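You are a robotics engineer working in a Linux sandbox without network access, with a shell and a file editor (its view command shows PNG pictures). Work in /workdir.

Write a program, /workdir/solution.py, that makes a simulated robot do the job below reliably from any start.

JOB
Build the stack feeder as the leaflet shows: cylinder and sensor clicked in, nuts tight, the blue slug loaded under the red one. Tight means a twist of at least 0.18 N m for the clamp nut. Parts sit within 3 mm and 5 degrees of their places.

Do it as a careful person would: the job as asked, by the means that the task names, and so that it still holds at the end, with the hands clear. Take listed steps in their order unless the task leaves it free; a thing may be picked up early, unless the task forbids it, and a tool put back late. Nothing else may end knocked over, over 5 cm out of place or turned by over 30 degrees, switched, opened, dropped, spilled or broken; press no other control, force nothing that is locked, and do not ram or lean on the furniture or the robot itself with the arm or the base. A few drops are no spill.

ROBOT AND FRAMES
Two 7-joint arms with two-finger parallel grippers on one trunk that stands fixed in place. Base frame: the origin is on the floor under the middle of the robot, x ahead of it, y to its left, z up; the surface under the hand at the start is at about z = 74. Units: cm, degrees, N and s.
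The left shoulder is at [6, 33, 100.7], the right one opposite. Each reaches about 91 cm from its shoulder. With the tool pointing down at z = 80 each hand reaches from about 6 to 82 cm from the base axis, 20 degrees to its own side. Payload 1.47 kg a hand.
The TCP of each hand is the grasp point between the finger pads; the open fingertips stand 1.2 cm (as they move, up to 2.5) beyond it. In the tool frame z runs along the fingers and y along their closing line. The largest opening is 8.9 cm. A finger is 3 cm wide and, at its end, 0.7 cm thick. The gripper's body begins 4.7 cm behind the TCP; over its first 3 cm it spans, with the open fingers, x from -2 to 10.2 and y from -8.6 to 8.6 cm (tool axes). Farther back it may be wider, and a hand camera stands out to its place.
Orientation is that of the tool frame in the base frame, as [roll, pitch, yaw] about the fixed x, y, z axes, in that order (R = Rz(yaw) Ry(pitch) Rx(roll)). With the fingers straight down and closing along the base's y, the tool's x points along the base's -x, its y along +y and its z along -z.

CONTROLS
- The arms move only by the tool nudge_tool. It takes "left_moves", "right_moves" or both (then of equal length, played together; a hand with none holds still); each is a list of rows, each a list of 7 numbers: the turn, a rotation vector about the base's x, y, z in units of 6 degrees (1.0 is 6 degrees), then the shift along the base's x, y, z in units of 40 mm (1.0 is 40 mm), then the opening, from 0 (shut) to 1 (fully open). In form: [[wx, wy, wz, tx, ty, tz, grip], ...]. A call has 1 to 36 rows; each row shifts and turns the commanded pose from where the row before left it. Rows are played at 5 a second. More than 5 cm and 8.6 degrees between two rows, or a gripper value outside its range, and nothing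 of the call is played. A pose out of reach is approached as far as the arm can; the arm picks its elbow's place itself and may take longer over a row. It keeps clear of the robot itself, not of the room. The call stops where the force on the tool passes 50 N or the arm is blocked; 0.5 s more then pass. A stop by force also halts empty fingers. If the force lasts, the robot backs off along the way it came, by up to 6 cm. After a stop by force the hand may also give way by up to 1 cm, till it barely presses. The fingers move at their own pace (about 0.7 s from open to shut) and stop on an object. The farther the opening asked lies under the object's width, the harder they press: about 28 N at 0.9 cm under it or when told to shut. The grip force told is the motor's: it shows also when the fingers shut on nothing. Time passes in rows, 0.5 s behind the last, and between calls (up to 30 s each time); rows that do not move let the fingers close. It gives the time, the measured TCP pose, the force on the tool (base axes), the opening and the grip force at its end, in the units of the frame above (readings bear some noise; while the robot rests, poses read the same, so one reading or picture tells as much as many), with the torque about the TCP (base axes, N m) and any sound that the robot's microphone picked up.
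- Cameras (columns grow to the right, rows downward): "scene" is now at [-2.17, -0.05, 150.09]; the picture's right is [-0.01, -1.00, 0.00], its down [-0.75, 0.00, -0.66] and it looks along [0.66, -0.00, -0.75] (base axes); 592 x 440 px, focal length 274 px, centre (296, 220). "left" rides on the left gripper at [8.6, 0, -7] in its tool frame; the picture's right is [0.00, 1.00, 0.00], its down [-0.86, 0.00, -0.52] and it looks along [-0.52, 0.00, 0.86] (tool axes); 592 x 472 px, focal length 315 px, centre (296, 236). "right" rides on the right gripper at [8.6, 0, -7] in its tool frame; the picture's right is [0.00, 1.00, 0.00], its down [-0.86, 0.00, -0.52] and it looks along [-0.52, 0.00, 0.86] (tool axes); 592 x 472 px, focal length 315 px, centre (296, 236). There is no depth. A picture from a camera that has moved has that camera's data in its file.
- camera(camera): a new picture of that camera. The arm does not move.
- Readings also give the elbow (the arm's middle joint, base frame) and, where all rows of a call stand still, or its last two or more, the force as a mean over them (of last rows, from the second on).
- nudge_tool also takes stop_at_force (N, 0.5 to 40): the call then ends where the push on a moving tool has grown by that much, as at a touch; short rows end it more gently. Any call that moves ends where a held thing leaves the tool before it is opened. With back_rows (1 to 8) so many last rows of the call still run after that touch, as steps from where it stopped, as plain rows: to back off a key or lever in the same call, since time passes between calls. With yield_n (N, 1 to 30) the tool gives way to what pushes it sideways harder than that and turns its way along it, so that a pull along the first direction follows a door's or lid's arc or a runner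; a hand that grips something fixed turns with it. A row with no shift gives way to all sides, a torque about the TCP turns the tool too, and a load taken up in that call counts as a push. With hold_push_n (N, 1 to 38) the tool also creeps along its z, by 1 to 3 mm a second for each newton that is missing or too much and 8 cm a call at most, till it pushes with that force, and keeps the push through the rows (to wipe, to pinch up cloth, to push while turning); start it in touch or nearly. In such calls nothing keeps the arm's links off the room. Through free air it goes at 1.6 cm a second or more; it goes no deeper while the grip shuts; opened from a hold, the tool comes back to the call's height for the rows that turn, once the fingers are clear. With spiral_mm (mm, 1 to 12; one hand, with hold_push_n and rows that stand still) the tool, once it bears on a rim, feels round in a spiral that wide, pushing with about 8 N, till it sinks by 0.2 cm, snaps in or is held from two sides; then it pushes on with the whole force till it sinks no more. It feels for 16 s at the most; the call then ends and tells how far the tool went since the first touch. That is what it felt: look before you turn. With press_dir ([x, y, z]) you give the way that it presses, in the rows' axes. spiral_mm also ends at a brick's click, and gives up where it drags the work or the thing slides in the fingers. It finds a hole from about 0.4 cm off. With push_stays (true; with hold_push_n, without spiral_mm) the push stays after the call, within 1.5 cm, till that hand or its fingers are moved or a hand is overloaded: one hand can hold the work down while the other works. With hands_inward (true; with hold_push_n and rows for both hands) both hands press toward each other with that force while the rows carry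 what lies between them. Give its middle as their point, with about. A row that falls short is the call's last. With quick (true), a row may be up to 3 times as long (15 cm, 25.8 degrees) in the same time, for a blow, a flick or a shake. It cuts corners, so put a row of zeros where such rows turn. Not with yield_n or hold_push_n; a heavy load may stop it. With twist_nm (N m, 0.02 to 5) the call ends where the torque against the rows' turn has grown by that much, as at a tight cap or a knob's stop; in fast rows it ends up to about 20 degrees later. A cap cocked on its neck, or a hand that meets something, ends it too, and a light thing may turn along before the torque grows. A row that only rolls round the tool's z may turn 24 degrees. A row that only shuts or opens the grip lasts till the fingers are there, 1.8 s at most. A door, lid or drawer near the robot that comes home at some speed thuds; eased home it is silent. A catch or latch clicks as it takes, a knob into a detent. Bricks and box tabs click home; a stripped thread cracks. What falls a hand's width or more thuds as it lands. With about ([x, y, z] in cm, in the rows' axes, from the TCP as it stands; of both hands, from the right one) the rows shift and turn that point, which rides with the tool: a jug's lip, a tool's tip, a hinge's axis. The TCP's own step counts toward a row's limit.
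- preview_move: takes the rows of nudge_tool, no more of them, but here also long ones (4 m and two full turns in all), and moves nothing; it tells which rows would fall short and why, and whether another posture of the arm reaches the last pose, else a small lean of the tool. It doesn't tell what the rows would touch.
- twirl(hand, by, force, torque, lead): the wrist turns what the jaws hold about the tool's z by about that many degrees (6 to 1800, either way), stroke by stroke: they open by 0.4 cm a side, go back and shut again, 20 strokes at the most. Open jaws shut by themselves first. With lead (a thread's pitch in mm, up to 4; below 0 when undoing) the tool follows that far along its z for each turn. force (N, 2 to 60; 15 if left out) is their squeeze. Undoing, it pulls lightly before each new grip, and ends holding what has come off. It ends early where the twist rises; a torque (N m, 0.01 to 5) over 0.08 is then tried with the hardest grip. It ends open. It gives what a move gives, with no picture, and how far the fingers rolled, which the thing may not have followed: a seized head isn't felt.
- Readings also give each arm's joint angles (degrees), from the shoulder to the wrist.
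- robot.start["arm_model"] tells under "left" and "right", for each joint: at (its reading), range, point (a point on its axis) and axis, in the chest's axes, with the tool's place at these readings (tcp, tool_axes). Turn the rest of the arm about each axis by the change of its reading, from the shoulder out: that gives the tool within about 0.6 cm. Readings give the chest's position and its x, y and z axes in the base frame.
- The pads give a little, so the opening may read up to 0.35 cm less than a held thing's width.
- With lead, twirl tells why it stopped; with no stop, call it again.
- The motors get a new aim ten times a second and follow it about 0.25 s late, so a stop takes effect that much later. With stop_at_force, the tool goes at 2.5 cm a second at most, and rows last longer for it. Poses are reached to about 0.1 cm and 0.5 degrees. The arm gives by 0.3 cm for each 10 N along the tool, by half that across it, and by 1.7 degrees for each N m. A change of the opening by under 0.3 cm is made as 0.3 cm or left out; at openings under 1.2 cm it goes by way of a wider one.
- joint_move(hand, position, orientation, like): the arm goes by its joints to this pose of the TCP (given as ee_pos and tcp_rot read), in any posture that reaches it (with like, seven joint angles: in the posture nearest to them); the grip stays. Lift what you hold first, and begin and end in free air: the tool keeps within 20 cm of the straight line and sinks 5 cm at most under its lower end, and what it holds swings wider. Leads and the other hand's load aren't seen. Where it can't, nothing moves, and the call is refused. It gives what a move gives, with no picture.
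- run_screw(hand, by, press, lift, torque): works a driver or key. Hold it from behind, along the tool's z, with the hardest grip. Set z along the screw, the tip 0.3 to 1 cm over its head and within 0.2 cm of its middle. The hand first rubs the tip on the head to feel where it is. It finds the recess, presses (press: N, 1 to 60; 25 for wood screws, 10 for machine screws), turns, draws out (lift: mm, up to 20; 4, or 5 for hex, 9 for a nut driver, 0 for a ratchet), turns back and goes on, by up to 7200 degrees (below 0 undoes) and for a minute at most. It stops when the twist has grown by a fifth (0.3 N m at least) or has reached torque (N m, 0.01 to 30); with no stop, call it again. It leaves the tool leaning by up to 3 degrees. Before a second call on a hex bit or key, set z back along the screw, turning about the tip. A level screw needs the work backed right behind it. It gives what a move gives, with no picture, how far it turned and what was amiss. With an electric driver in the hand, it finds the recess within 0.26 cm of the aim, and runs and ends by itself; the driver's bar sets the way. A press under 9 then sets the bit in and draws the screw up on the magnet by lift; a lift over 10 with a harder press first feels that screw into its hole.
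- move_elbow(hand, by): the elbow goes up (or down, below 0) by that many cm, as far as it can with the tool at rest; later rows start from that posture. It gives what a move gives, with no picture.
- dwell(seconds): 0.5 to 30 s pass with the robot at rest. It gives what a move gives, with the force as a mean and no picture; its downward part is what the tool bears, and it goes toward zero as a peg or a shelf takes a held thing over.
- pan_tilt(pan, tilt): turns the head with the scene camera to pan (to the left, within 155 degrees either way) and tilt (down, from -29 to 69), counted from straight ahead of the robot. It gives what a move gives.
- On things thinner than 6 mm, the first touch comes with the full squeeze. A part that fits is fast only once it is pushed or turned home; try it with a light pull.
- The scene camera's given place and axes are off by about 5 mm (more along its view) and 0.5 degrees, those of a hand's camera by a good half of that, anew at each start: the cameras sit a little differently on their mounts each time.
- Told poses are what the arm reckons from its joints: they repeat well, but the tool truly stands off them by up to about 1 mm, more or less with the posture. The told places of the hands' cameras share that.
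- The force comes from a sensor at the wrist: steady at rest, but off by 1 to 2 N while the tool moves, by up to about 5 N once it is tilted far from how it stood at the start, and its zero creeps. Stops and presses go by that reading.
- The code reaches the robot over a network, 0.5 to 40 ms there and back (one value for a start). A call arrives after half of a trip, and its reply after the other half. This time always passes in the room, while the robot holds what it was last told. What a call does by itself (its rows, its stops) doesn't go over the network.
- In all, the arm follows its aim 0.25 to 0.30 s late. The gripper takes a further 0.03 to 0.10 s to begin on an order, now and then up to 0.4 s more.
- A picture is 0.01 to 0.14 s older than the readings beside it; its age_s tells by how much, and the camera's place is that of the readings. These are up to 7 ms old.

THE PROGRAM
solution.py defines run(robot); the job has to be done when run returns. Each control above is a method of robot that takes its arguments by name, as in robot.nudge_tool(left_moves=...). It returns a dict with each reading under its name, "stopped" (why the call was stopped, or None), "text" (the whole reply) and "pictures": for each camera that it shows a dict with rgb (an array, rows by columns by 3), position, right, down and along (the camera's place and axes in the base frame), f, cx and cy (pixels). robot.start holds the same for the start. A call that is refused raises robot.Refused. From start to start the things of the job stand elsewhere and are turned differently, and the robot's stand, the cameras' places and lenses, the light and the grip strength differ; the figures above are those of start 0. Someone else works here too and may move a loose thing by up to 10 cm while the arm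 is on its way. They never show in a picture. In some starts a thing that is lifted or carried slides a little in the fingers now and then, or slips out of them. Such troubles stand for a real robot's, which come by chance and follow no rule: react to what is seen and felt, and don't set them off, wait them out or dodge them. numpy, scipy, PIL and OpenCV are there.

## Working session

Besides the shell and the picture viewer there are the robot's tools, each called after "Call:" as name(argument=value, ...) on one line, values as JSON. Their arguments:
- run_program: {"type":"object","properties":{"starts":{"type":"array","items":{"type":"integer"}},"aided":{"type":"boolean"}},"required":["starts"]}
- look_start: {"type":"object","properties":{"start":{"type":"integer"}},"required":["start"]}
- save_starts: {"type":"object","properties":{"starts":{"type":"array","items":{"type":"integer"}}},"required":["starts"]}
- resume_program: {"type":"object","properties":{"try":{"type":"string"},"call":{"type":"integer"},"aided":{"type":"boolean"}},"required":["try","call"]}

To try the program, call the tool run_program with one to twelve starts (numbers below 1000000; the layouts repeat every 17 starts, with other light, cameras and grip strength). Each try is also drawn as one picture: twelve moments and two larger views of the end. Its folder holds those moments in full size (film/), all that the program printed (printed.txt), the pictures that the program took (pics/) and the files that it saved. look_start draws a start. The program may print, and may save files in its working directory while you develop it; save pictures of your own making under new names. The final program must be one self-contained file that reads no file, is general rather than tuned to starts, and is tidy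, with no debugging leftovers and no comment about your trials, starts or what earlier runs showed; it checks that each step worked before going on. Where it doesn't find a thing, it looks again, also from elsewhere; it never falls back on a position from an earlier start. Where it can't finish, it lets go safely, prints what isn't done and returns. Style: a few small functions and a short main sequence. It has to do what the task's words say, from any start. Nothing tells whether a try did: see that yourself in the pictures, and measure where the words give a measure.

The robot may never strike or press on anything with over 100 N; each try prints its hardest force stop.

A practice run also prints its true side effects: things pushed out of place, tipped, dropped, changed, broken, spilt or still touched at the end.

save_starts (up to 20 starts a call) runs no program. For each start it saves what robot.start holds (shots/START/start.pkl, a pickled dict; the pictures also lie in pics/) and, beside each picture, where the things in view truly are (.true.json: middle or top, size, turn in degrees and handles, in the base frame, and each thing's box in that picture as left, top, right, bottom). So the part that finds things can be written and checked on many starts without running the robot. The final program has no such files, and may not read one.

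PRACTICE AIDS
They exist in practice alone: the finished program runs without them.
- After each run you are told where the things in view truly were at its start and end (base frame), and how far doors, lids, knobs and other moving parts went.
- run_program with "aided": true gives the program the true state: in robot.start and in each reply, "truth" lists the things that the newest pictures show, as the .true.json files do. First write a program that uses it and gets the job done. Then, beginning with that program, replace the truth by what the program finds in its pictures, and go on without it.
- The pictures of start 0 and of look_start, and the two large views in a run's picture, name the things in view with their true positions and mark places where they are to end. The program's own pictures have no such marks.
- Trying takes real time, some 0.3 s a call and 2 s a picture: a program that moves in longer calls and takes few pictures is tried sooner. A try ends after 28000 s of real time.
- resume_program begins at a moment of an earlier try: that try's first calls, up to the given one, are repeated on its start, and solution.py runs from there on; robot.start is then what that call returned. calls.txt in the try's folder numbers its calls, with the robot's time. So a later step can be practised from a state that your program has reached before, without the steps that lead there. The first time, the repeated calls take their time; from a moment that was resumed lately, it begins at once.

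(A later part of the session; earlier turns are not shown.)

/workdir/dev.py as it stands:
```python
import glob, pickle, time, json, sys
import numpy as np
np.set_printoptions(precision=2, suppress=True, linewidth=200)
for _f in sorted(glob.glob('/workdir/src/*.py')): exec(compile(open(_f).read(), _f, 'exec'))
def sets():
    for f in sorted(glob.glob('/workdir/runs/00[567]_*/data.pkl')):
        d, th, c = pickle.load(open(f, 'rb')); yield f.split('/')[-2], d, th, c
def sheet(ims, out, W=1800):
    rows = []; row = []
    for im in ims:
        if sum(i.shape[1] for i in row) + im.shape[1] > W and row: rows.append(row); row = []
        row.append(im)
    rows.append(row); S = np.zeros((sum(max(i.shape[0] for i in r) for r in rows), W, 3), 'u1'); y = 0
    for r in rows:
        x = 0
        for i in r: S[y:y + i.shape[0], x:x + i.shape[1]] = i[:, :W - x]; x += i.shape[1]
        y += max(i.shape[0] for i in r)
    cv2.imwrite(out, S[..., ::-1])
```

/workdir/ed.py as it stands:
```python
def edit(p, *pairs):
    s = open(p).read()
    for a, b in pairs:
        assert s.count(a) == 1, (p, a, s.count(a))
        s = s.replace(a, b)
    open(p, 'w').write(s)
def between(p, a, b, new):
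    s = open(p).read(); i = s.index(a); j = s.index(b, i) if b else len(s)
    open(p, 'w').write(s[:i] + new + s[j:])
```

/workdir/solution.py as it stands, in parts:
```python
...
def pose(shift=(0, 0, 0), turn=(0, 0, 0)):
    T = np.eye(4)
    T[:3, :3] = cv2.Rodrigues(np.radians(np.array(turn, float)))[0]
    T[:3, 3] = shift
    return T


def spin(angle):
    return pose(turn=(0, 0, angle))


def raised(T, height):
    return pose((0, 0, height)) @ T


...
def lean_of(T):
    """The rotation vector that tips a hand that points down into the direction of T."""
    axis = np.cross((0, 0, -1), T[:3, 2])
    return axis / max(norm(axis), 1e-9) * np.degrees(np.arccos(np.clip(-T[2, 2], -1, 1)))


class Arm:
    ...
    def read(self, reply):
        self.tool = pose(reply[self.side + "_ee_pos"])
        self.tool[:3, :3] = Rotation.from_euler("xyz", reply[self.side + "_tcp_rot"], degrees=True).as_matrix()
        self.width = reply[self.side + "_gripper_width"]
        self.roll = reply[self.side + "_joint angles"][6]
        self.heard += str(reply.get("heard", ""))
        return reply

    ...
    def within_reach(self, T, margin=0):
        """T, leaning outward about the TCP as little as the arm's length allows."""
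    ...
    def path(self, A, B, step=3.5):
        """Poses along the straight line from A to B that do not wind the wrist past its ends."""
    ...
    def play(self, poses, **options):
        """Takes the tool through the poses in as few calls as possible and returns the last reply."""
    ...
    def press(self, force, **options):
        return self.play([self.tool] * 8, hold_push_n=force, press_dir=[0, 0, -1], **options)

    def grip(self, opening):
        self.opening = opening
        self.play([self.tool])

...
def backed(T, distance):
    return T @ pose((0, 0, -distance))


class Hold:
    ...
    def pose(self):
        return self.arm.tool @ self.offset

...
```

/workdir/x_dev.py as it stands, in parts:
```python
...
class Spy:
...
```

View /workdir/v/a.png

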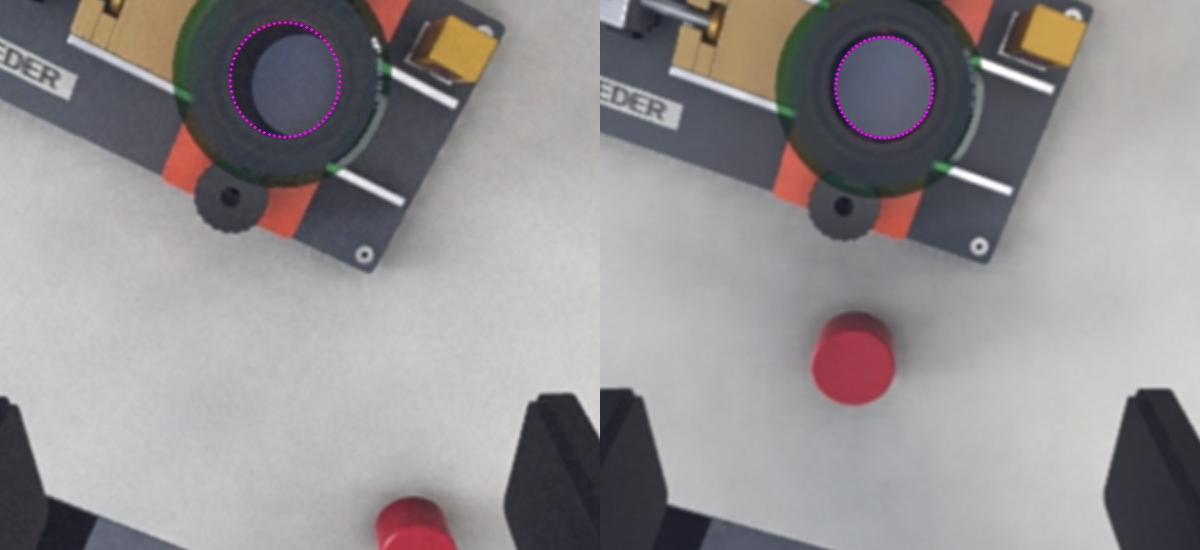

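```bash
cd /workdir && cat t_leaf.py | head -30; ls v | head -50; cat plan.txt | head -40
```

```text
from dev import *
cal = pickle.load(open('cal.pkl', 'rb'))
LEAF = Shape(box(21, (0, 29.7), (-.02, 0))); ims = []
for name, d, th, c in sets():
    t = [t for t in th if t['name'] == 'leaflet'][0]
    true = pose((*t['centre'][:2], TABLE)) @ spin(t['yaw'])
    sc = Picture(d['scene']); t0 = time.time()
    poses = [pose((80, 0, TABLE)) @ spin(a) @ pose(turn=(62, 0, 0)) for a in range(-116, -63, 2)]
    f = best_fit(LEAF, poses, [sc], 25, .7, 1)
    ps = []
    for side in ('left', 'right'):
        for u in (20, 120, 220, 320):
            p = Picture(d[f'cal_{side}_{u}'], cal[name, side][0]); p.screens = [(hand_shape(8.9), d[f'cal_{side}_{u}']['tool'])]; ps.append(p)
    T = true @ pose((0, -9.5, 0.2), (62, 0, 0))
    g = fit(LEAF, T, ps + [sc], (.3, 1, .3, 3, .01, .3), (10, 8, 5, 3, 2), pivot=T)
    print(name, (inv(true) @ f.pose)[:3, 3], turn_between(np.eye(4), inv(true) @ f.pose).round(1), round(f.support, 2), '|', (inv(true) @ g.pose)[:3, 3], turn_between(np.eye(4), inv(true) @ g.pose).round(1), round(g.support, 2), round(time.time() - t0, 1))
    if len(ims) < 9:
      for p in (sc, ps[0], ps[4]):
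        im = np.clip(p.image * 170, 0, 255).astype('u1').copy()
        for u in p.outline(LEAF, g.pose)[1][::3]: cv2.circle(im, tuple((u * 16).astype(int)), 12, (255, 0, 255), -1, cv2.LINE_AA, 4)
        ims.append(im)
sheet(ims, 'v/a.png', 1780)
a.jpg
a.png
b.png
c.png
r_bridge.png
r_cylinder.png
r_nut.png
r_pusher.png
r_slug.png
r_tube_.png
scenes0.png
scenes1.png
scenes2.png
[('pusher', 176), ('cylinder', 356), ('sensor', 96), ('bridge', 184), ('near nut', 304), ('far nut', 304), ('tube', 408), ('blue slug', 328), ('red slug', 328)]
005_start18 [69.5   0.16]
  pusher    right w4.0 from [ 53. -12.] lean  0 wind 203 to [69. -2.] tilt  0 lean  0 wind 297 final 0.2s
  cylinder  left  w2.2 from [82. 23.] lean 27 wind 158 to [50. 27.] tilt 30 lean 40 wind 191  0.4s
  cylinder  left  w2.2 from [50. 27.] lean  0 wind 187 to [70.  7.] tilt  0 lean  0 wind 111 final 0.2s
  sensor    left  w2.0 from [64. 31.] lean  0 wind 214 to [53. 32.] tilt 90 lean  0 wind 274  0.5s
  sensor    left  w2.0 from [53. 32.] lean 30 wind  95 to [53.  1.] tilt  0 lean 60 wind 123  0.5s
  sensor    right w2.0 from [53.  1.] lean  0 wind 126 to [ 73. -12.] tilt  0 lean  0 wind 198 final 0.3s
  bridge    right w5.6 from [ 60. -31.] lean  0 wind 100 to [69. -7.] tilt  0 lean  0 wind 203 final 0.5s
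  near nut  right w2.6 from [ 73. -26.] lean  7 wind 228 to [65. -7.] tilt  0 lean  7 wind 182 final 0.3s
  far nut   right w2.6 from [59. 10.] lean  7 wind 197 to [74. -7.] tilt  0 lean  7 wind 179 final 0.3s
  tube      right w4.8 from [ 75. -33.] lean  0 wind 170 to [69. -7.] tilt  0 lean  0 wind 180 final 0.4s
  blue slug right w4.0 from [ 51. -23.] lean  0 wind 193 to [69. -7.] tilt  0 lean  0 wind 180 final 0.4s
  red slug  right w4.0 from [ 64. -17.] lean  0 wind 176 to [69. -7.] tilt  0 lean  0 wind 180 final 0.4s
006_start17 [64.43  5.22]
  pusher    left  w4.0 from [48. 14.] lean  7 wind 278 to [64.  3.] tilt  0 lean  7 wind 117 final 0.2s
  cylinder  left  w2.2 from [65. 33.] lean 23 wind 179 to [50. 27.] tilt 30 lean 38 wind 129  0.3s
  cylinder  left  w2.2 from [50. 27.] lean  0 wind 128 to [64. 13.] tilt  0 lean  0 wind 289 final 0.2s
  sensor    right w2.0 from [52. -8.] lean 30 wind 278 to [ 45. -21.] tilt  0 lean 60 wind 104  0.6s
  sensor    right w1.6 from [ 45. -21.] lean  0 wind 197 to [68. -7.] tilt  0 lean  0 wind 112 final 0.3s
  bridge    right w5.6 from [ 72. -18.] lean  0 wind 117 to [64. -2.] tilt  0 lean  0 wind 208 final 0.5s
  near nut  right w2.6 from [ 53. -22.] lean  0 wind 191 to [60. -2.] tilt  0 lean  0 wind 187 final 0.3s
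  far nut   right w2.6 from [54.  6.] lean  0 wind 178 to [69. -2.] tilt  0 lean  0 wind 184 final 0.4s
  tube      right w4.8 from [74. -2.] lean  7 wind 186 to [64. -2.] tilt  0 lean  7 wind 185 final 0.4s
  blue slug right w4.0 from [47.  1.] lean  0 wind 178 to [64. -2.] tilt  0 lean  0 wind 185 final 0.4s
  red slug  right w4.0 from [ 55. -30.] lean  0 wind 172 to [64. -2.] tilt  0 lean  0 wind 185 final 0.4s
006_start19 [59.44  0.17]
  pusher    left  w4.0 from [51. 35.] lean  0 wind 175 to [59. -2.] tilt  0 lean  0 wind 123 final 0.2s
  cylinder  left  w2.2 from [44. 14.] lean 23 wind 251 to [45. 24.] tilt 30 lean 38 wind 221  0.4s
  cylinder  left  w2.2 from [45. 24.] lean  0 wind 223 to [59.  7.] tilt  0 lean  0 wind 115 final 0.2s
  sensor    left  w2.0 from [38. 22.] lean 30 wind 287 to [40.  4.] tilt  0 lean 60 wind  98  0.5s
  sensor    right w2.0 from [40.  4.] lean  0 wind 168 to [ 63. -12.] tilt  0 lean  0 wind 200 final 0.3s
  bridge    right w5.6 from [ 69. -34.] lean  0 wind 178 to [59. -7.] tilt  0 lean  0 wind 206 final 0.2s
  near nut  right w2.6 from [40. -6.] lean  0 wind 183 to [55. -7.] tilt  0 lean  0 wind 185 final 0.3s
  far nut   right w2.6 from [ 73. -17.] lean  0 wind 181 to [64. -7.] tilt  0 lean  0 wind 182 final 0.3s
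  tube      right w4.8 from [ 50. -22.] lean  0 wind 191 to [59. -7.] tilt  0 lean  0 wind 184 final 0.3s
  blue slug right w4.0 from [47.  1.] lean  0 wind 169 to [59. -7.] tilt  0 lean  0 wind 184 final 0.3s
  red slug  right w4.0 from [ 42. -23.] lean  0 wind 171 to [59. -7.] tilt  0 lean  0 wind 184 final 0.3s
006_start20 [64.46 -4.88]
  pusher    left  w4.0 from [66. 21.] lean  0 wind 276 to [64. -7.] tilt  0 lean  0 wind 124 final 0.2s
```

View /workdir/runs/020_start69/film/09_1010s.png

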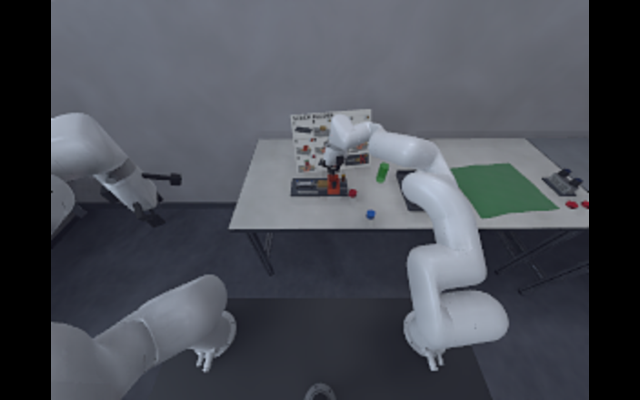

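```bash
cd /workdir && ls runs/002_start0/pics runs/003_start0/pics | head -40; ls pics | head; ls runs/020_start69 | grep -E '_4[2-9][0-9]'
```

```text
runs/002_start0/pics:
000_left.json
000_left.png
000_right.json
000_right.png
000_scene.json
000_scene.png
003_left.json
003_left.png
006_left.json
006_left.png
008_left.json
008_left.png
010_left.json
010_left.png
012_left.json
012_left.png
016_left.json
016_left.png

runs/003_start0/pics:
000_left.json
000_left.png
000_right.json
000_right.png
000_scene.json
000_scene.png
005_right.json
005_right.png
010_right.json
010_right.png
015_right.json
015_right.png
020_right.json
020_right.png
023_right.json
023_right.png
028_right.json
028_right.png
033_right.json
dbg_426.jpg
dbg_426b.jpg
dbg_429.jpg
dbg_429b.jpg
dbg_466c.jpg
dbg_476r.jpg
dbg_483c.jpg
dbg_494r.jpg
hold_426.pkl
hold_429.pkl
```

```bash
cd /workdir && python - <<'EOF'
import cv2, numpy as np, glob
fs = [f for f in sorted(glob.glob('runs/002_start0/pics/*_left.png')) if '000' not in f.split('/')[-1]]
print(fs)
ims = [cv2.imread(f) for f in fs[:6]]
cv2.imwrite('v/a.png', np.vstack([np.hstack(ims[:3]), np.hstack(ims[3:6])]))
EOF
```

```text
['runs/002_start0/pics/003_left.png', 'runs/002_start0/pics/006_left.png', 'runs/002_start0/pics/008_left.png', 'runs/002_start0/pics/010_left.png', 'runs/002_start0/pics/012_left.png', 'runs/002_start0/pics/016_left.png']
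```

View /workdir/v/a.png

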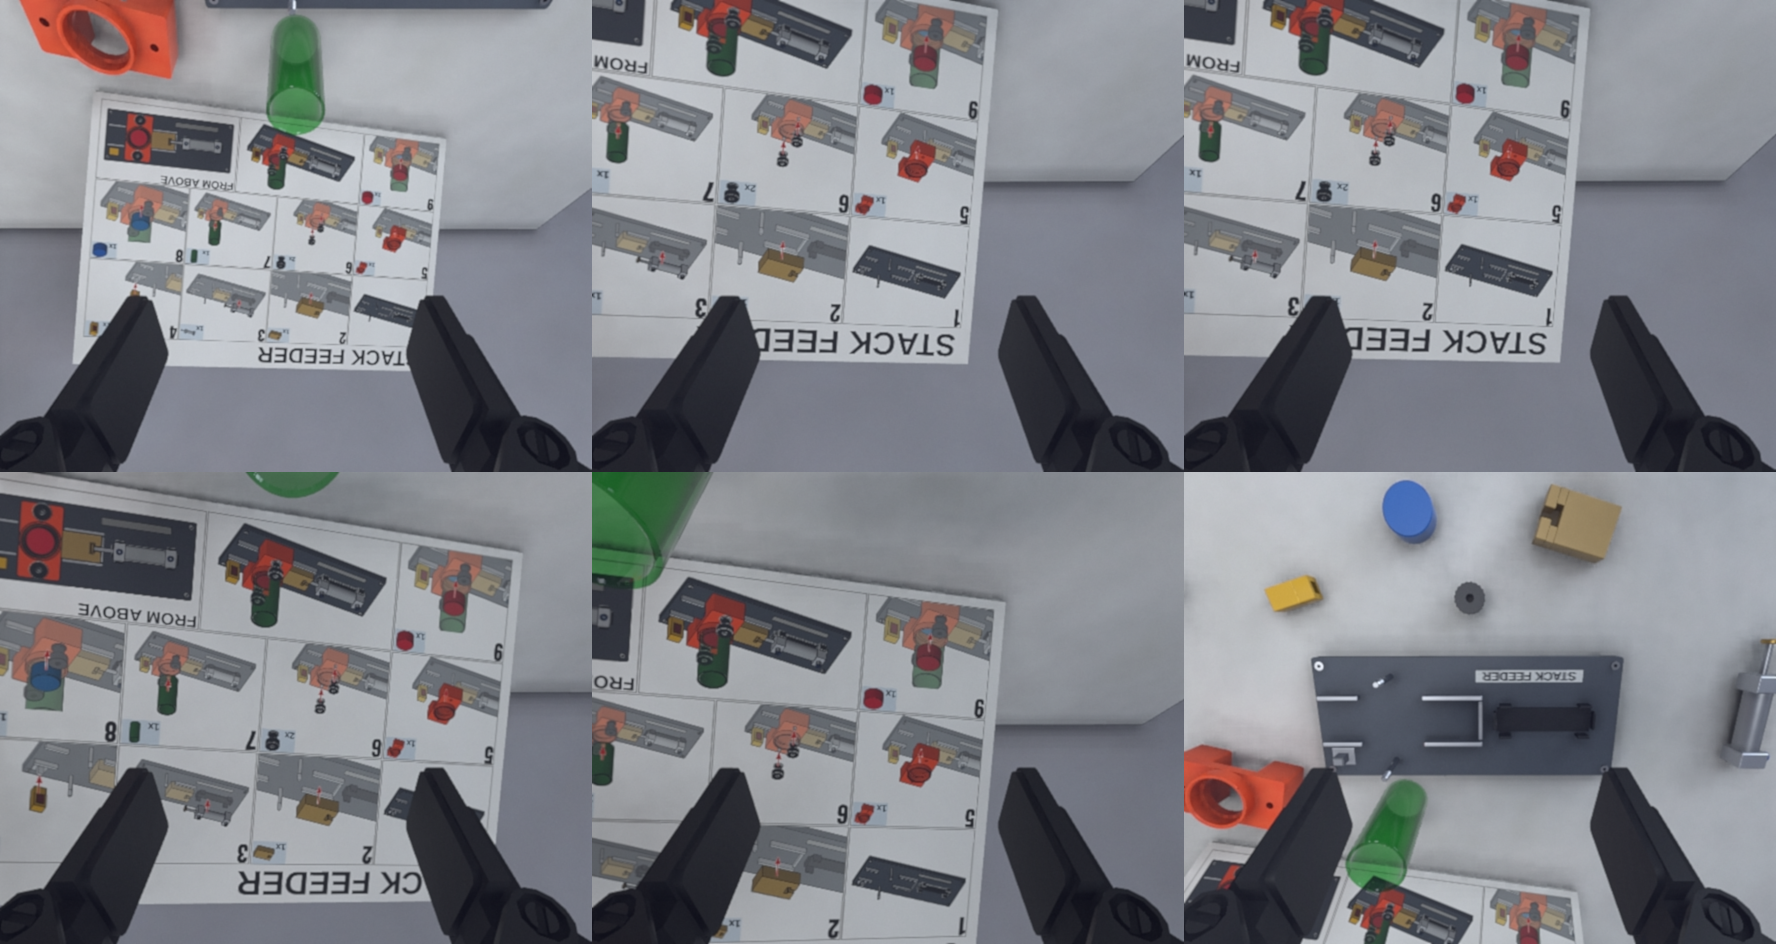

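```bash
cd /workdir && cat > x_r.py <<'EOF'

def resumed(robot):
    robot = Spy(robot)
    robot.start = dict(robot.start, arm_model={s: {'point': [[6, 33 * k, 0]]} for s, k in (('left', 1), ('right', -1))})
    return robot
def shot(arm, name):
    r = arm.robot.camera(camera=arm.side)
    cv2.imwrite(name + '.png', r['pictures'][arm.side]['rgb'][..., ::-1])
    t = r.get('truth') or []
    if isinstance(t, dict): t = t.get('things', [])
    print(name, arm.tool[:3, 3], lean_of(arm.tool), arm.width, [(x['name'], x['centre'], x['tilt']) for x in t if x['name'] in WATCH])
WATCH = ['clamp nut']
def run(robot):
    robot = resumed(robot)
    arm = Arm(robot, 'right'); arm.opening = 0
    print(robot.start['right_wrist_force'], robot.start['right_moment'])
    shot(arm, 's0')
    arm.grip(3.4); shot(arm, 's1')
    arm.play(arm.path(arm.tool, backed(arm.tool, 3.5), 0.7)); shot(arm, 's2')
    arm.read(robot.dwell(seconds=1)); shot(arm, 's3')
EOF
cat src/*.py x_dev.py x_r.py > solution.py
```

```text
(no output)
```

Call:
resume_program(try="020_start69", call=430, aided=true)

```text
start 69: the program ran to its end; ended at 1013 s after 7 calls; force stops 0; side effects: none; picture: runs/021_start69/film.png
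truly, at the start (base frame, cm): feed pusher middle [52.9, -11.8, 75.1], turned 1.0 degrees; tube bridge middle [59.5, -30.8, 76.3], turned -8.0 degrees; stack tube middle [75.2, -32.6, 79.0], turned 100.0 degrees; test slug middle [51.3, -23.3, 75.2], turned -136.0 degrees; test slug middle [64.4, -16.6, 75.2], turned 42.0 degrees; feed cylinder middle [83.1, 22.1, 75.3], turned -27.0 degrees; light sensor middle [62.3, 29.9, 74.8], turned -59.0 degrees; clamp nut middle [72.8, -26.1, 75.5], turned -19.0 degrees; clamp nut middle [59.1, 9.9, 75.5], turned 67.0 degrees
truly, at the end (base frame, cm): feed pusher middle [69.5, -1.8, 76.3], turned -90.0 degrees; tube bridge middle [69.5, -7.0, 77.5], turned -90.0 degrees; stack tube middle [75.2, -32.6, 79.0], turned 100.0 degrees; test slug middle [51.3, -23.3, 75.2], turned -136.0 degrees; test slug middle [64.4, -16.6, 75.2], turned 42.0 degrees; feed cylinder middle [69.5, 5.9, 77.2], turned -90.0 degrees; light sensor middle [73.3, -12.2, 77.4], turned -90.0 degrees; clamp nut middle [65.3, -7.0, 80.2], turned 26.0 degrees; clamp nut middle [73.7, -7.0, 80.8], turned 50.0 degrees; leaflet middle [92.3, -7.1, 87.3], turned -81.0 degrees
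[1.5, 1.1, -2.9] [-0.01, 0.02, -0.02]
s0 [73.62 -7.08 83.34] [ 2.67 -6.58  0.  ] 2.54 [('clamp nut', [65.3, -7.0, 80.2], 0), ('clamp nut', [73.7, -7.0, 80.8], 0)]
    [2 t=1009.6 nudge_tool ] right joints allow a turn about the tool's z of: [180.0, -190.0]
s1 [73.62 -7.11 83.55] [ 2.58 -6.62  0.  ] 3.43 [('clamp nut', [65.3, -7.0, 80.2], 0), ('clamp nut', [74.0, -7.3, 81.0], 6)]
    [4 t=1011.2 nudge_tool ] right joints allow a turn about the tool's z of: [180.0, -190.0]
s2 [73.22 -7.23 86.99] [ 2.58 -6.62  0.  ] 3.43 [('clamp nut', [65.3, -7.0, 80.2], 0), ('clamp nut', [73.7, -7.0, 80.8], 0)]
s3 [73.22 -7.22 86.96] [ 2.58 -6.62  0.  ] 3.43 [('clamp nut', [65.3, -7.0, 80.2], 0), ('clamp nut', [73.7, -7.0, 80.8], 0)]
```

```bash
cd /workdir && python - <<'EOF'
from ed import *
between('x_r.py', 'def run(robot):', None, '''def state(arm, name, r):
    print(name, arm.tool[:3, 3], lean_of(arm.tool), arm.width, r[arm.side + '_wrist_force'], r[arm.side + '_moment'])
def run(robot):
    robot = resumed(robot)
    arm = Arm(robot, 'right'); arm.opening = 0
    state(arm, 'start', robot.start)
    state(arm, 'dwell', arm.read(robot.dwell(seconds=1)))
    shot(arm, 's0')
    state(arm, 'zero row', arm.play([arm.tool]))
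    shot(arm, 's1')
    state(arm, 'zero row', arm.play([arm.tool] * 3))
    shot(arm, 's2')
    state(arm, 'press', arm.press(4))
    shot(arm, 's3')
    state(arm, 'zero row', arm.play([arm.tool] * 3))
    shot(arm, 's4')
    c = pose((73.7, -7.0, 80))
    state(arm, 'turn', arm.play([c @ spin(-a) @ inv(c) @ arm.tool for a in range(6, 43, 6)], hold_push_n=4, press_dir=[0, 0, -1]))
    shot(arm, 's5')
    state(arm, 'pull', arm.play(arm.path(arm.tool, raised(arm.tool, 0.5), 0.1), stop_at_force=3))
    shot(arm, 's6')
''')
EOF
cat src/*.py x_dev.py x_r.py > solution.py
```

```text
(no output)
```

Call:
resume_program(try="020_start69", call=430, aided=true)

```text
start 69: the program ran to its end; ended at 1020 s after 14 calls; force stops 0; side effects: mg nut1 is still touched; picture: runs/022_start69/film.png
truly, at the start (base frame, cm): feed pusher middle [52.9, -11.8, 75.1], turned 1.0 degrees; tube bridge middle [59.5, -30.8, 76.3], turned -8.0 degrees; stack tube middle [75.2, -32.6, 79.0], turned 100.0 degrees; test slug middle [51.3, -23.3, 75.2], turned -136.0 degrees; test slug middle [64.4, -16.6, 75.2], turned 42.0 degrees; feed cylinder middle [83.1, 22.1, 75.3], turned -27.0 degrees; light sensor middle [62.3, 29.9, 74.8], turned -59.0 degrees; clamp nut middle [72.8, -26.1, 75.5], turned -19.0 degrees; clamp nut middle [59.1, 9.9, 75.5], turned 67.0 degrees
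truly, at the end (base frame, cm): feed pusher middle [69.5, -1.8, 76.3], turned -90.0 degrees; tube bridge middle [69.5, -7.0, 77.5], turned -90.0 degrees; stack tube middle [75.2, -32.6, 79.0], turned 100.0 degrees; test slug middle [51.3, -23.3, 75.2], turned -136.0 degrees; test slug middle [64.4, -16.6, 75.2], turned 42.0 degrees; feed cylinder middle [69.5, 5.9, 77.2], turned -90.0 degrees; light sensor middle [73.3, -12.2, 77.4], turned -90.0 degrees; clamp nut middle [65.3, -7.0, 80.2], turned 26.0 degrees; clamp nut middle [73.7, -7.0, 80.8], turned 29.0 degrees; leaflet middle [92.3, -7.1, 87.3], turned -81.0 degrees
start [73.62 -7.08 83.34] [ 2.67 -6.58  0.  ] 2.54 [1.5, 1.1, -2.9] [-0.01, 0.02, -0.02]
dwell [73.58 -7.09 83.54] [ 2.58 -6.62  0.  ] 2.54 [0.1, 0.3, 0.2] [-0.06, 0.02, -0.02]
s0 [73.58 -7.09 83.54] [ 2.58 -6.62  0.  ] 2.54 [('clamp nut', [65.3, -7.0, 80.2], 0), ('clamp nut', [73.7, -7.0, 81.0], 0)]
    [3 t=1010.9 nudge_tool ] right joints allow a turn about the tool's z of: [180.0, -190.0]
zero row [73.58 -7.09 83.54] [ 2.58 -6.62  0.  ] 2.54 [0.1, 0.4, 0.0] [-0.07, 0.01, -0.02]
s1 [73.58 -7.09 83.54] [ 2.58 -6.62  0.  ] 2.54 [('clamp nut', [65.3, -7.0, 80.2], 0), ('clamp nut', [73.7, -7.0, 81.0], 0)]
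    [5 t=1012.1 nudge_tool ] right joints allow a turn about the tool's z of: [180.0, -190.0]
zero row [73.58 -7.09 83.54] [ 2.58 -6.62  0.  ] 2.54 [0.1, 0.5, 0.0] [-0.07, 0.02, -0.02]
s2 [73.58 -7.09 83.54] [ 2.58 -6.62  0.  ] 2.54 [('clamp nut', [65.3, -7.0, 80.2], 0), ('clamp nut', [73.7, -7.0, 81.0], 0)]
    [7 t=1014.3 nudge_tool {'hold_push_n': 4}] right joints allow a turn about the tool's z of: [180.0, -190.0]
press [73.64 -7.07 83.34] [ 2.58 -6.62  0.  ] 2.54 [-1.7, -0.6, 4.3] [-0.06, 0.1, -0.01]
s3 [73.64 -7.07 83.34] [ 2.58 -6.62  0.  ] 2.54 [('clamp nut', [65.3, -7.0, 80.2], 0), ('clamp nut', [73.7, -7.0, 80.8], 0)]
    [9 t=1015.5 nudge_tool ] right joints allow a turn about the tool's z of: [180.0, -190.0]
zero row [73.64 -7.07 83.34] [ 2.62 -6.71  0.  ] 2.54 [-1.9, -0.6, 4.3] [-0.05, 0.07, -0.01]
s4 [73.64 -7.07 83.34] [ 2.62 -6.71  0.  ] 2.54 [('clamp nut', [65.3, -7.0, 80.2], 0), ('clamp nut', [73.7, -7.0, 80.8], 0)]
    [11 t=1017.5 nudge_tool {'hold_push_n': 4}] right joints allow a turn about the tool's z of: [130.0, -230.0]
turn [73.6  -6.97 83.35] [-2.25 -6.74 -0.  ] 2.54 [-2.0, -0.4, 4.4] [-0.09, 0.1, 0.0]
s5 [73.6  -6.97 83.35] [-2.25 -6.74 -0.  ] 2.54 [('clamp nut', [65.3, -7.0, 80.2], 0), ('clamp nut', [73.7, -7.0, 80.8], 0)]
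    [13 t=1019.6 nudge_tool {'stop_at_force': 3}] right joints allow a turn about the tool's z of: [130.0, -230.0] | stopped in row 6 (right hand): the force on the tool changed by as much as was asked; the commanded pose now lies on the row's line, as far along as the tool got
pull [73.6  -6.97 83.35] [-2.35 -6.7  -0.  ] 2.54 [-0.4, 0.2, -0.5] [-0.06, 0.03, -0.04]
s6 [73.6  -6.97 83.35] [-2.35 -6.7  -0.  ] 2.54 [('clamp nut', [65.3, -7.0, 80.2], 0), ('clamp nut', [73.7, -7.0, 80.8], 0)]
```

```bash
cd /workdir && python - <<'EOF'
from ed import *
between('x_r.py', "    state(arm, 'start', robot.start)", None, '''    bearing = arm.tool
    arm.read(robot.dwell(seconds=0.5))
    state(arm, 'back', arm.play([bearing]))
    shot(arm, 's0')
    c = pose((73.7, -7.0, 80))
    for k in range(3):
        state(arm, 'turn', arm.play([arm.within_reach(c @ spin(-a) @ inv(c) @ arm.tool) for a in range(5, 31, 5)], hold_push_n=4, press_dir=[0, 0, -1]))
        shot(arm, 's1')
        state(arm, 'pull', arm.play([raised(arm.tool, 0.35)]))
        shot(arm, 's2')
    arm.grip(3.4); shot(arm, 's1')
    arm.play(arm.path(arm.tool, backed(arm.tool, 3.5), 0.7)); shot(arm, 's2')
''')
EOF
cat src/*.py x_dev.py x_r.py > solution.py
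```

```text
(no output)
```

Call:
resume_program(try="020_start69", call=430, aided=true)

```text
start 69: the program ran to its end; ended at 1022 s after 19 calls; force stops 0; side effects: none; picture: runs/023_start69/film.png
truly, at the start (base frame, cm): feed pusher middle [52.9, -11.8, 75.1], turned 1.0 degrees; tube bridge middle [59.5, -30.8, 76.3], turned -8.0 degrees; stack tube middle [75.2, -32.6, 79.0], turned 100.0 degrees; test slug middle [51.3, -23.3, 75.2], turned -136.0 degrees; test slug middle [64.4, -16.6, 75.2], turned 42.0 degrees; feed cylinder middle [83.1, 22.1, 75.3], turned -27.0 degrees; light sensor middle [62.3, 29.9, 74.8], turned -59.0 degrees; clamp nut middle [72.8, -26.1, 75.5], turned -19.0 degrees; clamp nut middle [59.1, 9.9, 75.5], turned 67.0 degrees
truly, at the end (base frame, cm): feed pusher middle [69.5, -1.8, 76.3], turned -90.0 degrees; tube bridge middle [69.5, -7.0, 77.5], turned -90.0 degrees; stack tube middle [75.2, -32.6, 79.0], turned 100.0 degrees; test slug middle [51.3, -23.3, 75.2], turned -136.0 degrees; test slug middle [64.4, -16.6, 75.2], turned 42.0 degrees; feed cylinder middle [69.5, 5.9, 77.2], turned -90.0 degrees; light sensor middle [73.3, -12.2, 77.4], turned -90.0 degrees; clamp nut middle [65.3, -7.0, 80.2], turned 26.0 degrees; clamp nut middle [73.7, -7.0, 80.8], turned -19.0 degrees; leaflet middle [92.3, -7.1, 87.3], turned -81.0 degrees
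 ] 2.54 [0.2, 0.4, 0.5] [-0.05, 0.02, -0.01]
s0 [73.6  -7.08 83.35] [ 2.58 -6.62  0.  ] 2.54 [('clamp nut', [65.3, -7.0, 80.2], 0), ('clamp nut', [73.7, -7.0, 80.8], 0)]
    [4 t=1012.1 nudge_tool {'hold_push_n': 4}] right joints allow a turn about the tool's z of: [150.0, -220.0]
turn [73.59 -7.01 83.35] [-0.98 -7.13 -0.  ] 2.54 [-0.9, -0.4, 3.3] [-0.1, 0.06, 0.0]
s1 [73.59 -7.01 83.35] [-0.98 -7.13 -0.  ] 2.54 [('clamp nut', [65.3, -7.0, 80.2], 0), ('clamp nut', [73.7, -7.0, 80.8], 0)]
    [6 t=1013.1 nudge_tool ] right joints allow a turn about the tool's z of: [150.0, -220.0]
pull [73.59 -7.01 83.35] [-0.87 -7.15 -0.  ] 2.54 [0.9, 0.5, -1.3] [-0.05, -0.01, -0.03]
s2 [73.59 -7.01 83.35] [-0.87 -7.15 -0.  ] 2.54 [('clamp nut', [65.3, -7.0, 80.2], 0), ('clamp nut', [73.7, -7.0, 80.8], 0)]
    [8 t=1014.9 nudge_tool {'hold_push_n': 4}] right joints allow a turn about the tool's z of: [120.0, -250.0]
turn [73.62 -6.95 83.36] [-4.17 -5.62 -0.  ] 2.54 [-1.8, -0.6, 3.4] [-0.05, 0.09, 0.01]
s1 [73.62 -6.95 83.36] [-4.17 -5.62 -0.  ] 2.54 [('clamp nut', [65.3, -7.0, 80.2], 0), ('clamp nut', [73.7, -7.0, 80.8], 0)]
    [10 t=1015.7 nudge_tool ] right joints allow a turn about the tool's z of: [120.0, -250.0]
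pull [73.62 -6.95 83.36] [-4.19 -5.48 -0.  ] 2.54 [0.4, 0.4, 0.1] [-0.04, 0.03, -0.03]
s2 [73.62 -6.95 83.36] [-4.19 -5.48 -0.  ] 2.54 [('clamp nut', [65.3, -7.0, 80.2], 0), ('clamp nut', [73.7, -7.0, 80.8], 0)]
    [12 t=1017.6 nudge_tool {'hold_push_n': 4}] right joints allow a turn about the tool's z of: [80.0, -270.0]
turn [73.62 -6.93 83.33] [-5.8  -4.06 -0.  ] 2.57 [4.8, 1.9, 3.4] [-0.05, 0.26, 0.02]
s1 [73.62 -6.93 83.33] [-5.8  -4.06 -0.  ] 2.57 [('clamp nut', [65.3, -7.0, 80.2], 0), ('clamp nut', [73.7, -7.0, 80.8], 0)]
    [14 t=1018.4 nudge_tool ] right joints allow a turn about the tool's z of: [80.0, -270.0]
pull [73.62 -6.93 83.33] [-5.84 -3.97 -0.  ] 2.57 [6.4, 2.5, -0.7] [-0.02, 0.22, 0.02]
s2 [73.62 -6.93 83.33] [-5.84 -3.97 -0.  ] 2.57 [('clamp nut', [65.3, -7.0, 80.2], 0), ('clamp nut', [73.7, -7.0, 80.8], 0)]
    [16 t=1019.9 nudge_tool ] right joints allow a turn about the tool's z of: [80.0, -270.0]
s1 [73.62 -6.93 83.33] [-5.84 -3.97 -0.  ] 3.43 [('clamp nut', [65.3, -7.0, 80.2], 0), ('clamp nut', [73.7, -7.0, 80.8], 0)]
    [18 t=1021.6 nudge_tool ] right joints allow a turn about the tool's z of: [80.0, -270.0]
s2 [73.4  -6.5  86.74] [-5.81 -4.59 -0.  ] 3.43 [('clamp nut', [65.3, -7.0, 80.2], 0), ('clamp nut', [73.7, -7.0, 80.8], 0)]
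```

```bash
cd /workdir && python - <<'EOF'
from ed import *
between('x_r.py', "    for k in range(3):", None, '''    for k in range(2):
        state(arm, 'turn', arm.play([arm.within_reach(c @ spin(-a) @ inv(c) @ arm.tool) for a in range(5, 26, 5)], hold_push_n=4, press_dir=[0, 0, -1]))
        state(arm, 'pull', arm.play(arm.path(arm.tool, raised(arm.tool, 0.7), 0.2)))
        shot(arm, 's2')
        state(arm, 'press', arm.press(4))
''')
EOF
cat src/*.py x_dev.py x_r.py > solution.py
```

```text
(no output)
```

Call:
resume_program(try="020_start69", call=430, aided=true)

```text
start 69: the program ran to its end; ended at 1021 s after 11 calls; force stops 0; side effects: mg nut1 is still touched; picture: runs/024_start69/film.png
truly, at the start (base frame, cm): feed pusher middle [52.9, -11.8, 75.1], turned 1.0 degrees; tube bridge middle [59.5, -30.8, 76.3], turned -8.0 degrees; stack tube middle [75.2, -32.6, 79.0], turned 100.0 degrees; test slug middle [51.3, -23.3, 75.2], turned -136.0 degrees; test slug middle [64.4, -16.6, 75.2], turned 42.0 degrees; feed cylinder middle [83.1, 22.1, 75.3], turned -27.0 degrees; light sensor middle [62.3, 29.9, 74.8], turned -59.0 degrees; clamp nut middle [72.8, -26.1, 75.5], turned -19.0 degrees; clamp nut middle [59.1, 9.9, 75.5], turned 67.0 degrees
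truly, at the end (base frame, cm): feed pusher middle [69.5, -1.8, 76.3], turned -90.0 degrees; tube bridge middle [69.5, -7.0, 77.5], turned -90.0 degrees; stack tube middle [75.2, -32.6, 79.0], turned 100.0 degrees; test slug middle [51.3, -23.3, 75.2], turned -136.0 degrees; test slug middle [64.4, -16.6, 75.2], turned 42.0 degrees; feed cylinder middle [69.5, 5.9, 77.2], turned -90.0 degrees; light sensor middle [73.3, -12.2, 77.4], turned -90.0 degrees; clamp nut middle [65.3, -7.0, 80.2], turned 26.0 degrees; clamp nut middle [73.7, -7.0, 80.8], turned 21.0 degrees; leaflet middle [92.3, -7.1, 87.3], turned -81.0 degrees
    [2 t=1010.3 nudge_tool ] right joints allow a turn about the tool's z of: [180.0, -190.0]
back [73.6  -7.08 83.35] [ 2.58 -6.62  0.  ] 2.54 [0.2, 0.4, 0.5] [-0.05, 0.02, -0.01]
s0 [73.6  -7.08 83.35] [ 2.58 -6.62  0.  ] 2.54 [('clamp nut', [65.3, -7.0, 80.2], 0), ('clamp nut', [73.7, -7.0, 80.8], 0)]
    [4 t=1011.9 nudge_tool {'hold_push_n': 4}] right joints allow a turn about the tool's z of: [150.0, -220.0]
turn [73.59 -7.02 83.35] [-0.39 -7.19 -0.  ] 2.54 [-1.3, -0.7, 3.1] [-0.08, 0.06, 0.0]
    [5 t=1013.3 nudge_tool ] right joints allow a turn about the tool's z of: [150.0, -220.0]
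pull [73.59 -7.02 83.35] [-0.37 -7.09 -0.  ] 2.54 [2.4, 1.2, -5.9] [0.0, -0.12, -0.01]
s2 [73.59 -7.02 83.35] [-0.37 -7.09 -0.  ] 2.54 [('clamp nut', [65.3, -7.0, 80.2], 0), ('clamp nut', [73.7, -7.0, 80.8], 0)]
    [7 t=1015.5 nudge_tool {'hold_push_n': 4}] right joints allow a turn about the tool's z of: [150.0, -220.0]
press [73.59 -7.02 83.35] [-0.38 -7.19 -0.  ] 2.54 [-3.4, -1.3, 3.8] [-0.07, 0.07, -0.01]
    [8 t=1017.1 nudge_tool {'hold_push_n': 4}] right joints allow a turn about the tool's z of: [130.0, -240.0]
turn [73.61 -6.97 83.35] [-3.24 -6.32 -0.  ] 2.54 [-2.4, -0.2, 4.1] [-0.13, 0.13, 0.0]
    [9 t=1018.4 nudge_tool ] right joints allow a turn about the tool's z of: [130.0, -240.0]
pull [73.61 -6.97 83.35] [-3.3  -6.17 -0.  ] 2.54 [1.8, 1.4, -4.9] [-0.05, -0.05, -0.03]
s2 [73.61 -6.97 83.35] [-3.3  -6.17 -0.  ] 2.54 [('clamp nut', [65.3, -7.0, 80.2], 0), ('clamp nut', [73.7, -7.0, 80.8], 0)]
    [11 t=1020.6 nudge_tool {'hold_push_n': 4}] right joints allow a turn about the tool's z of: [130.0, -240.0]
press [73.61 -6.97 83.35] [-3.2  -6.23 -0.  ] 2.54 [-3.8, -0.9, 4.6] [-0.13, 0.19, -0.01]
```

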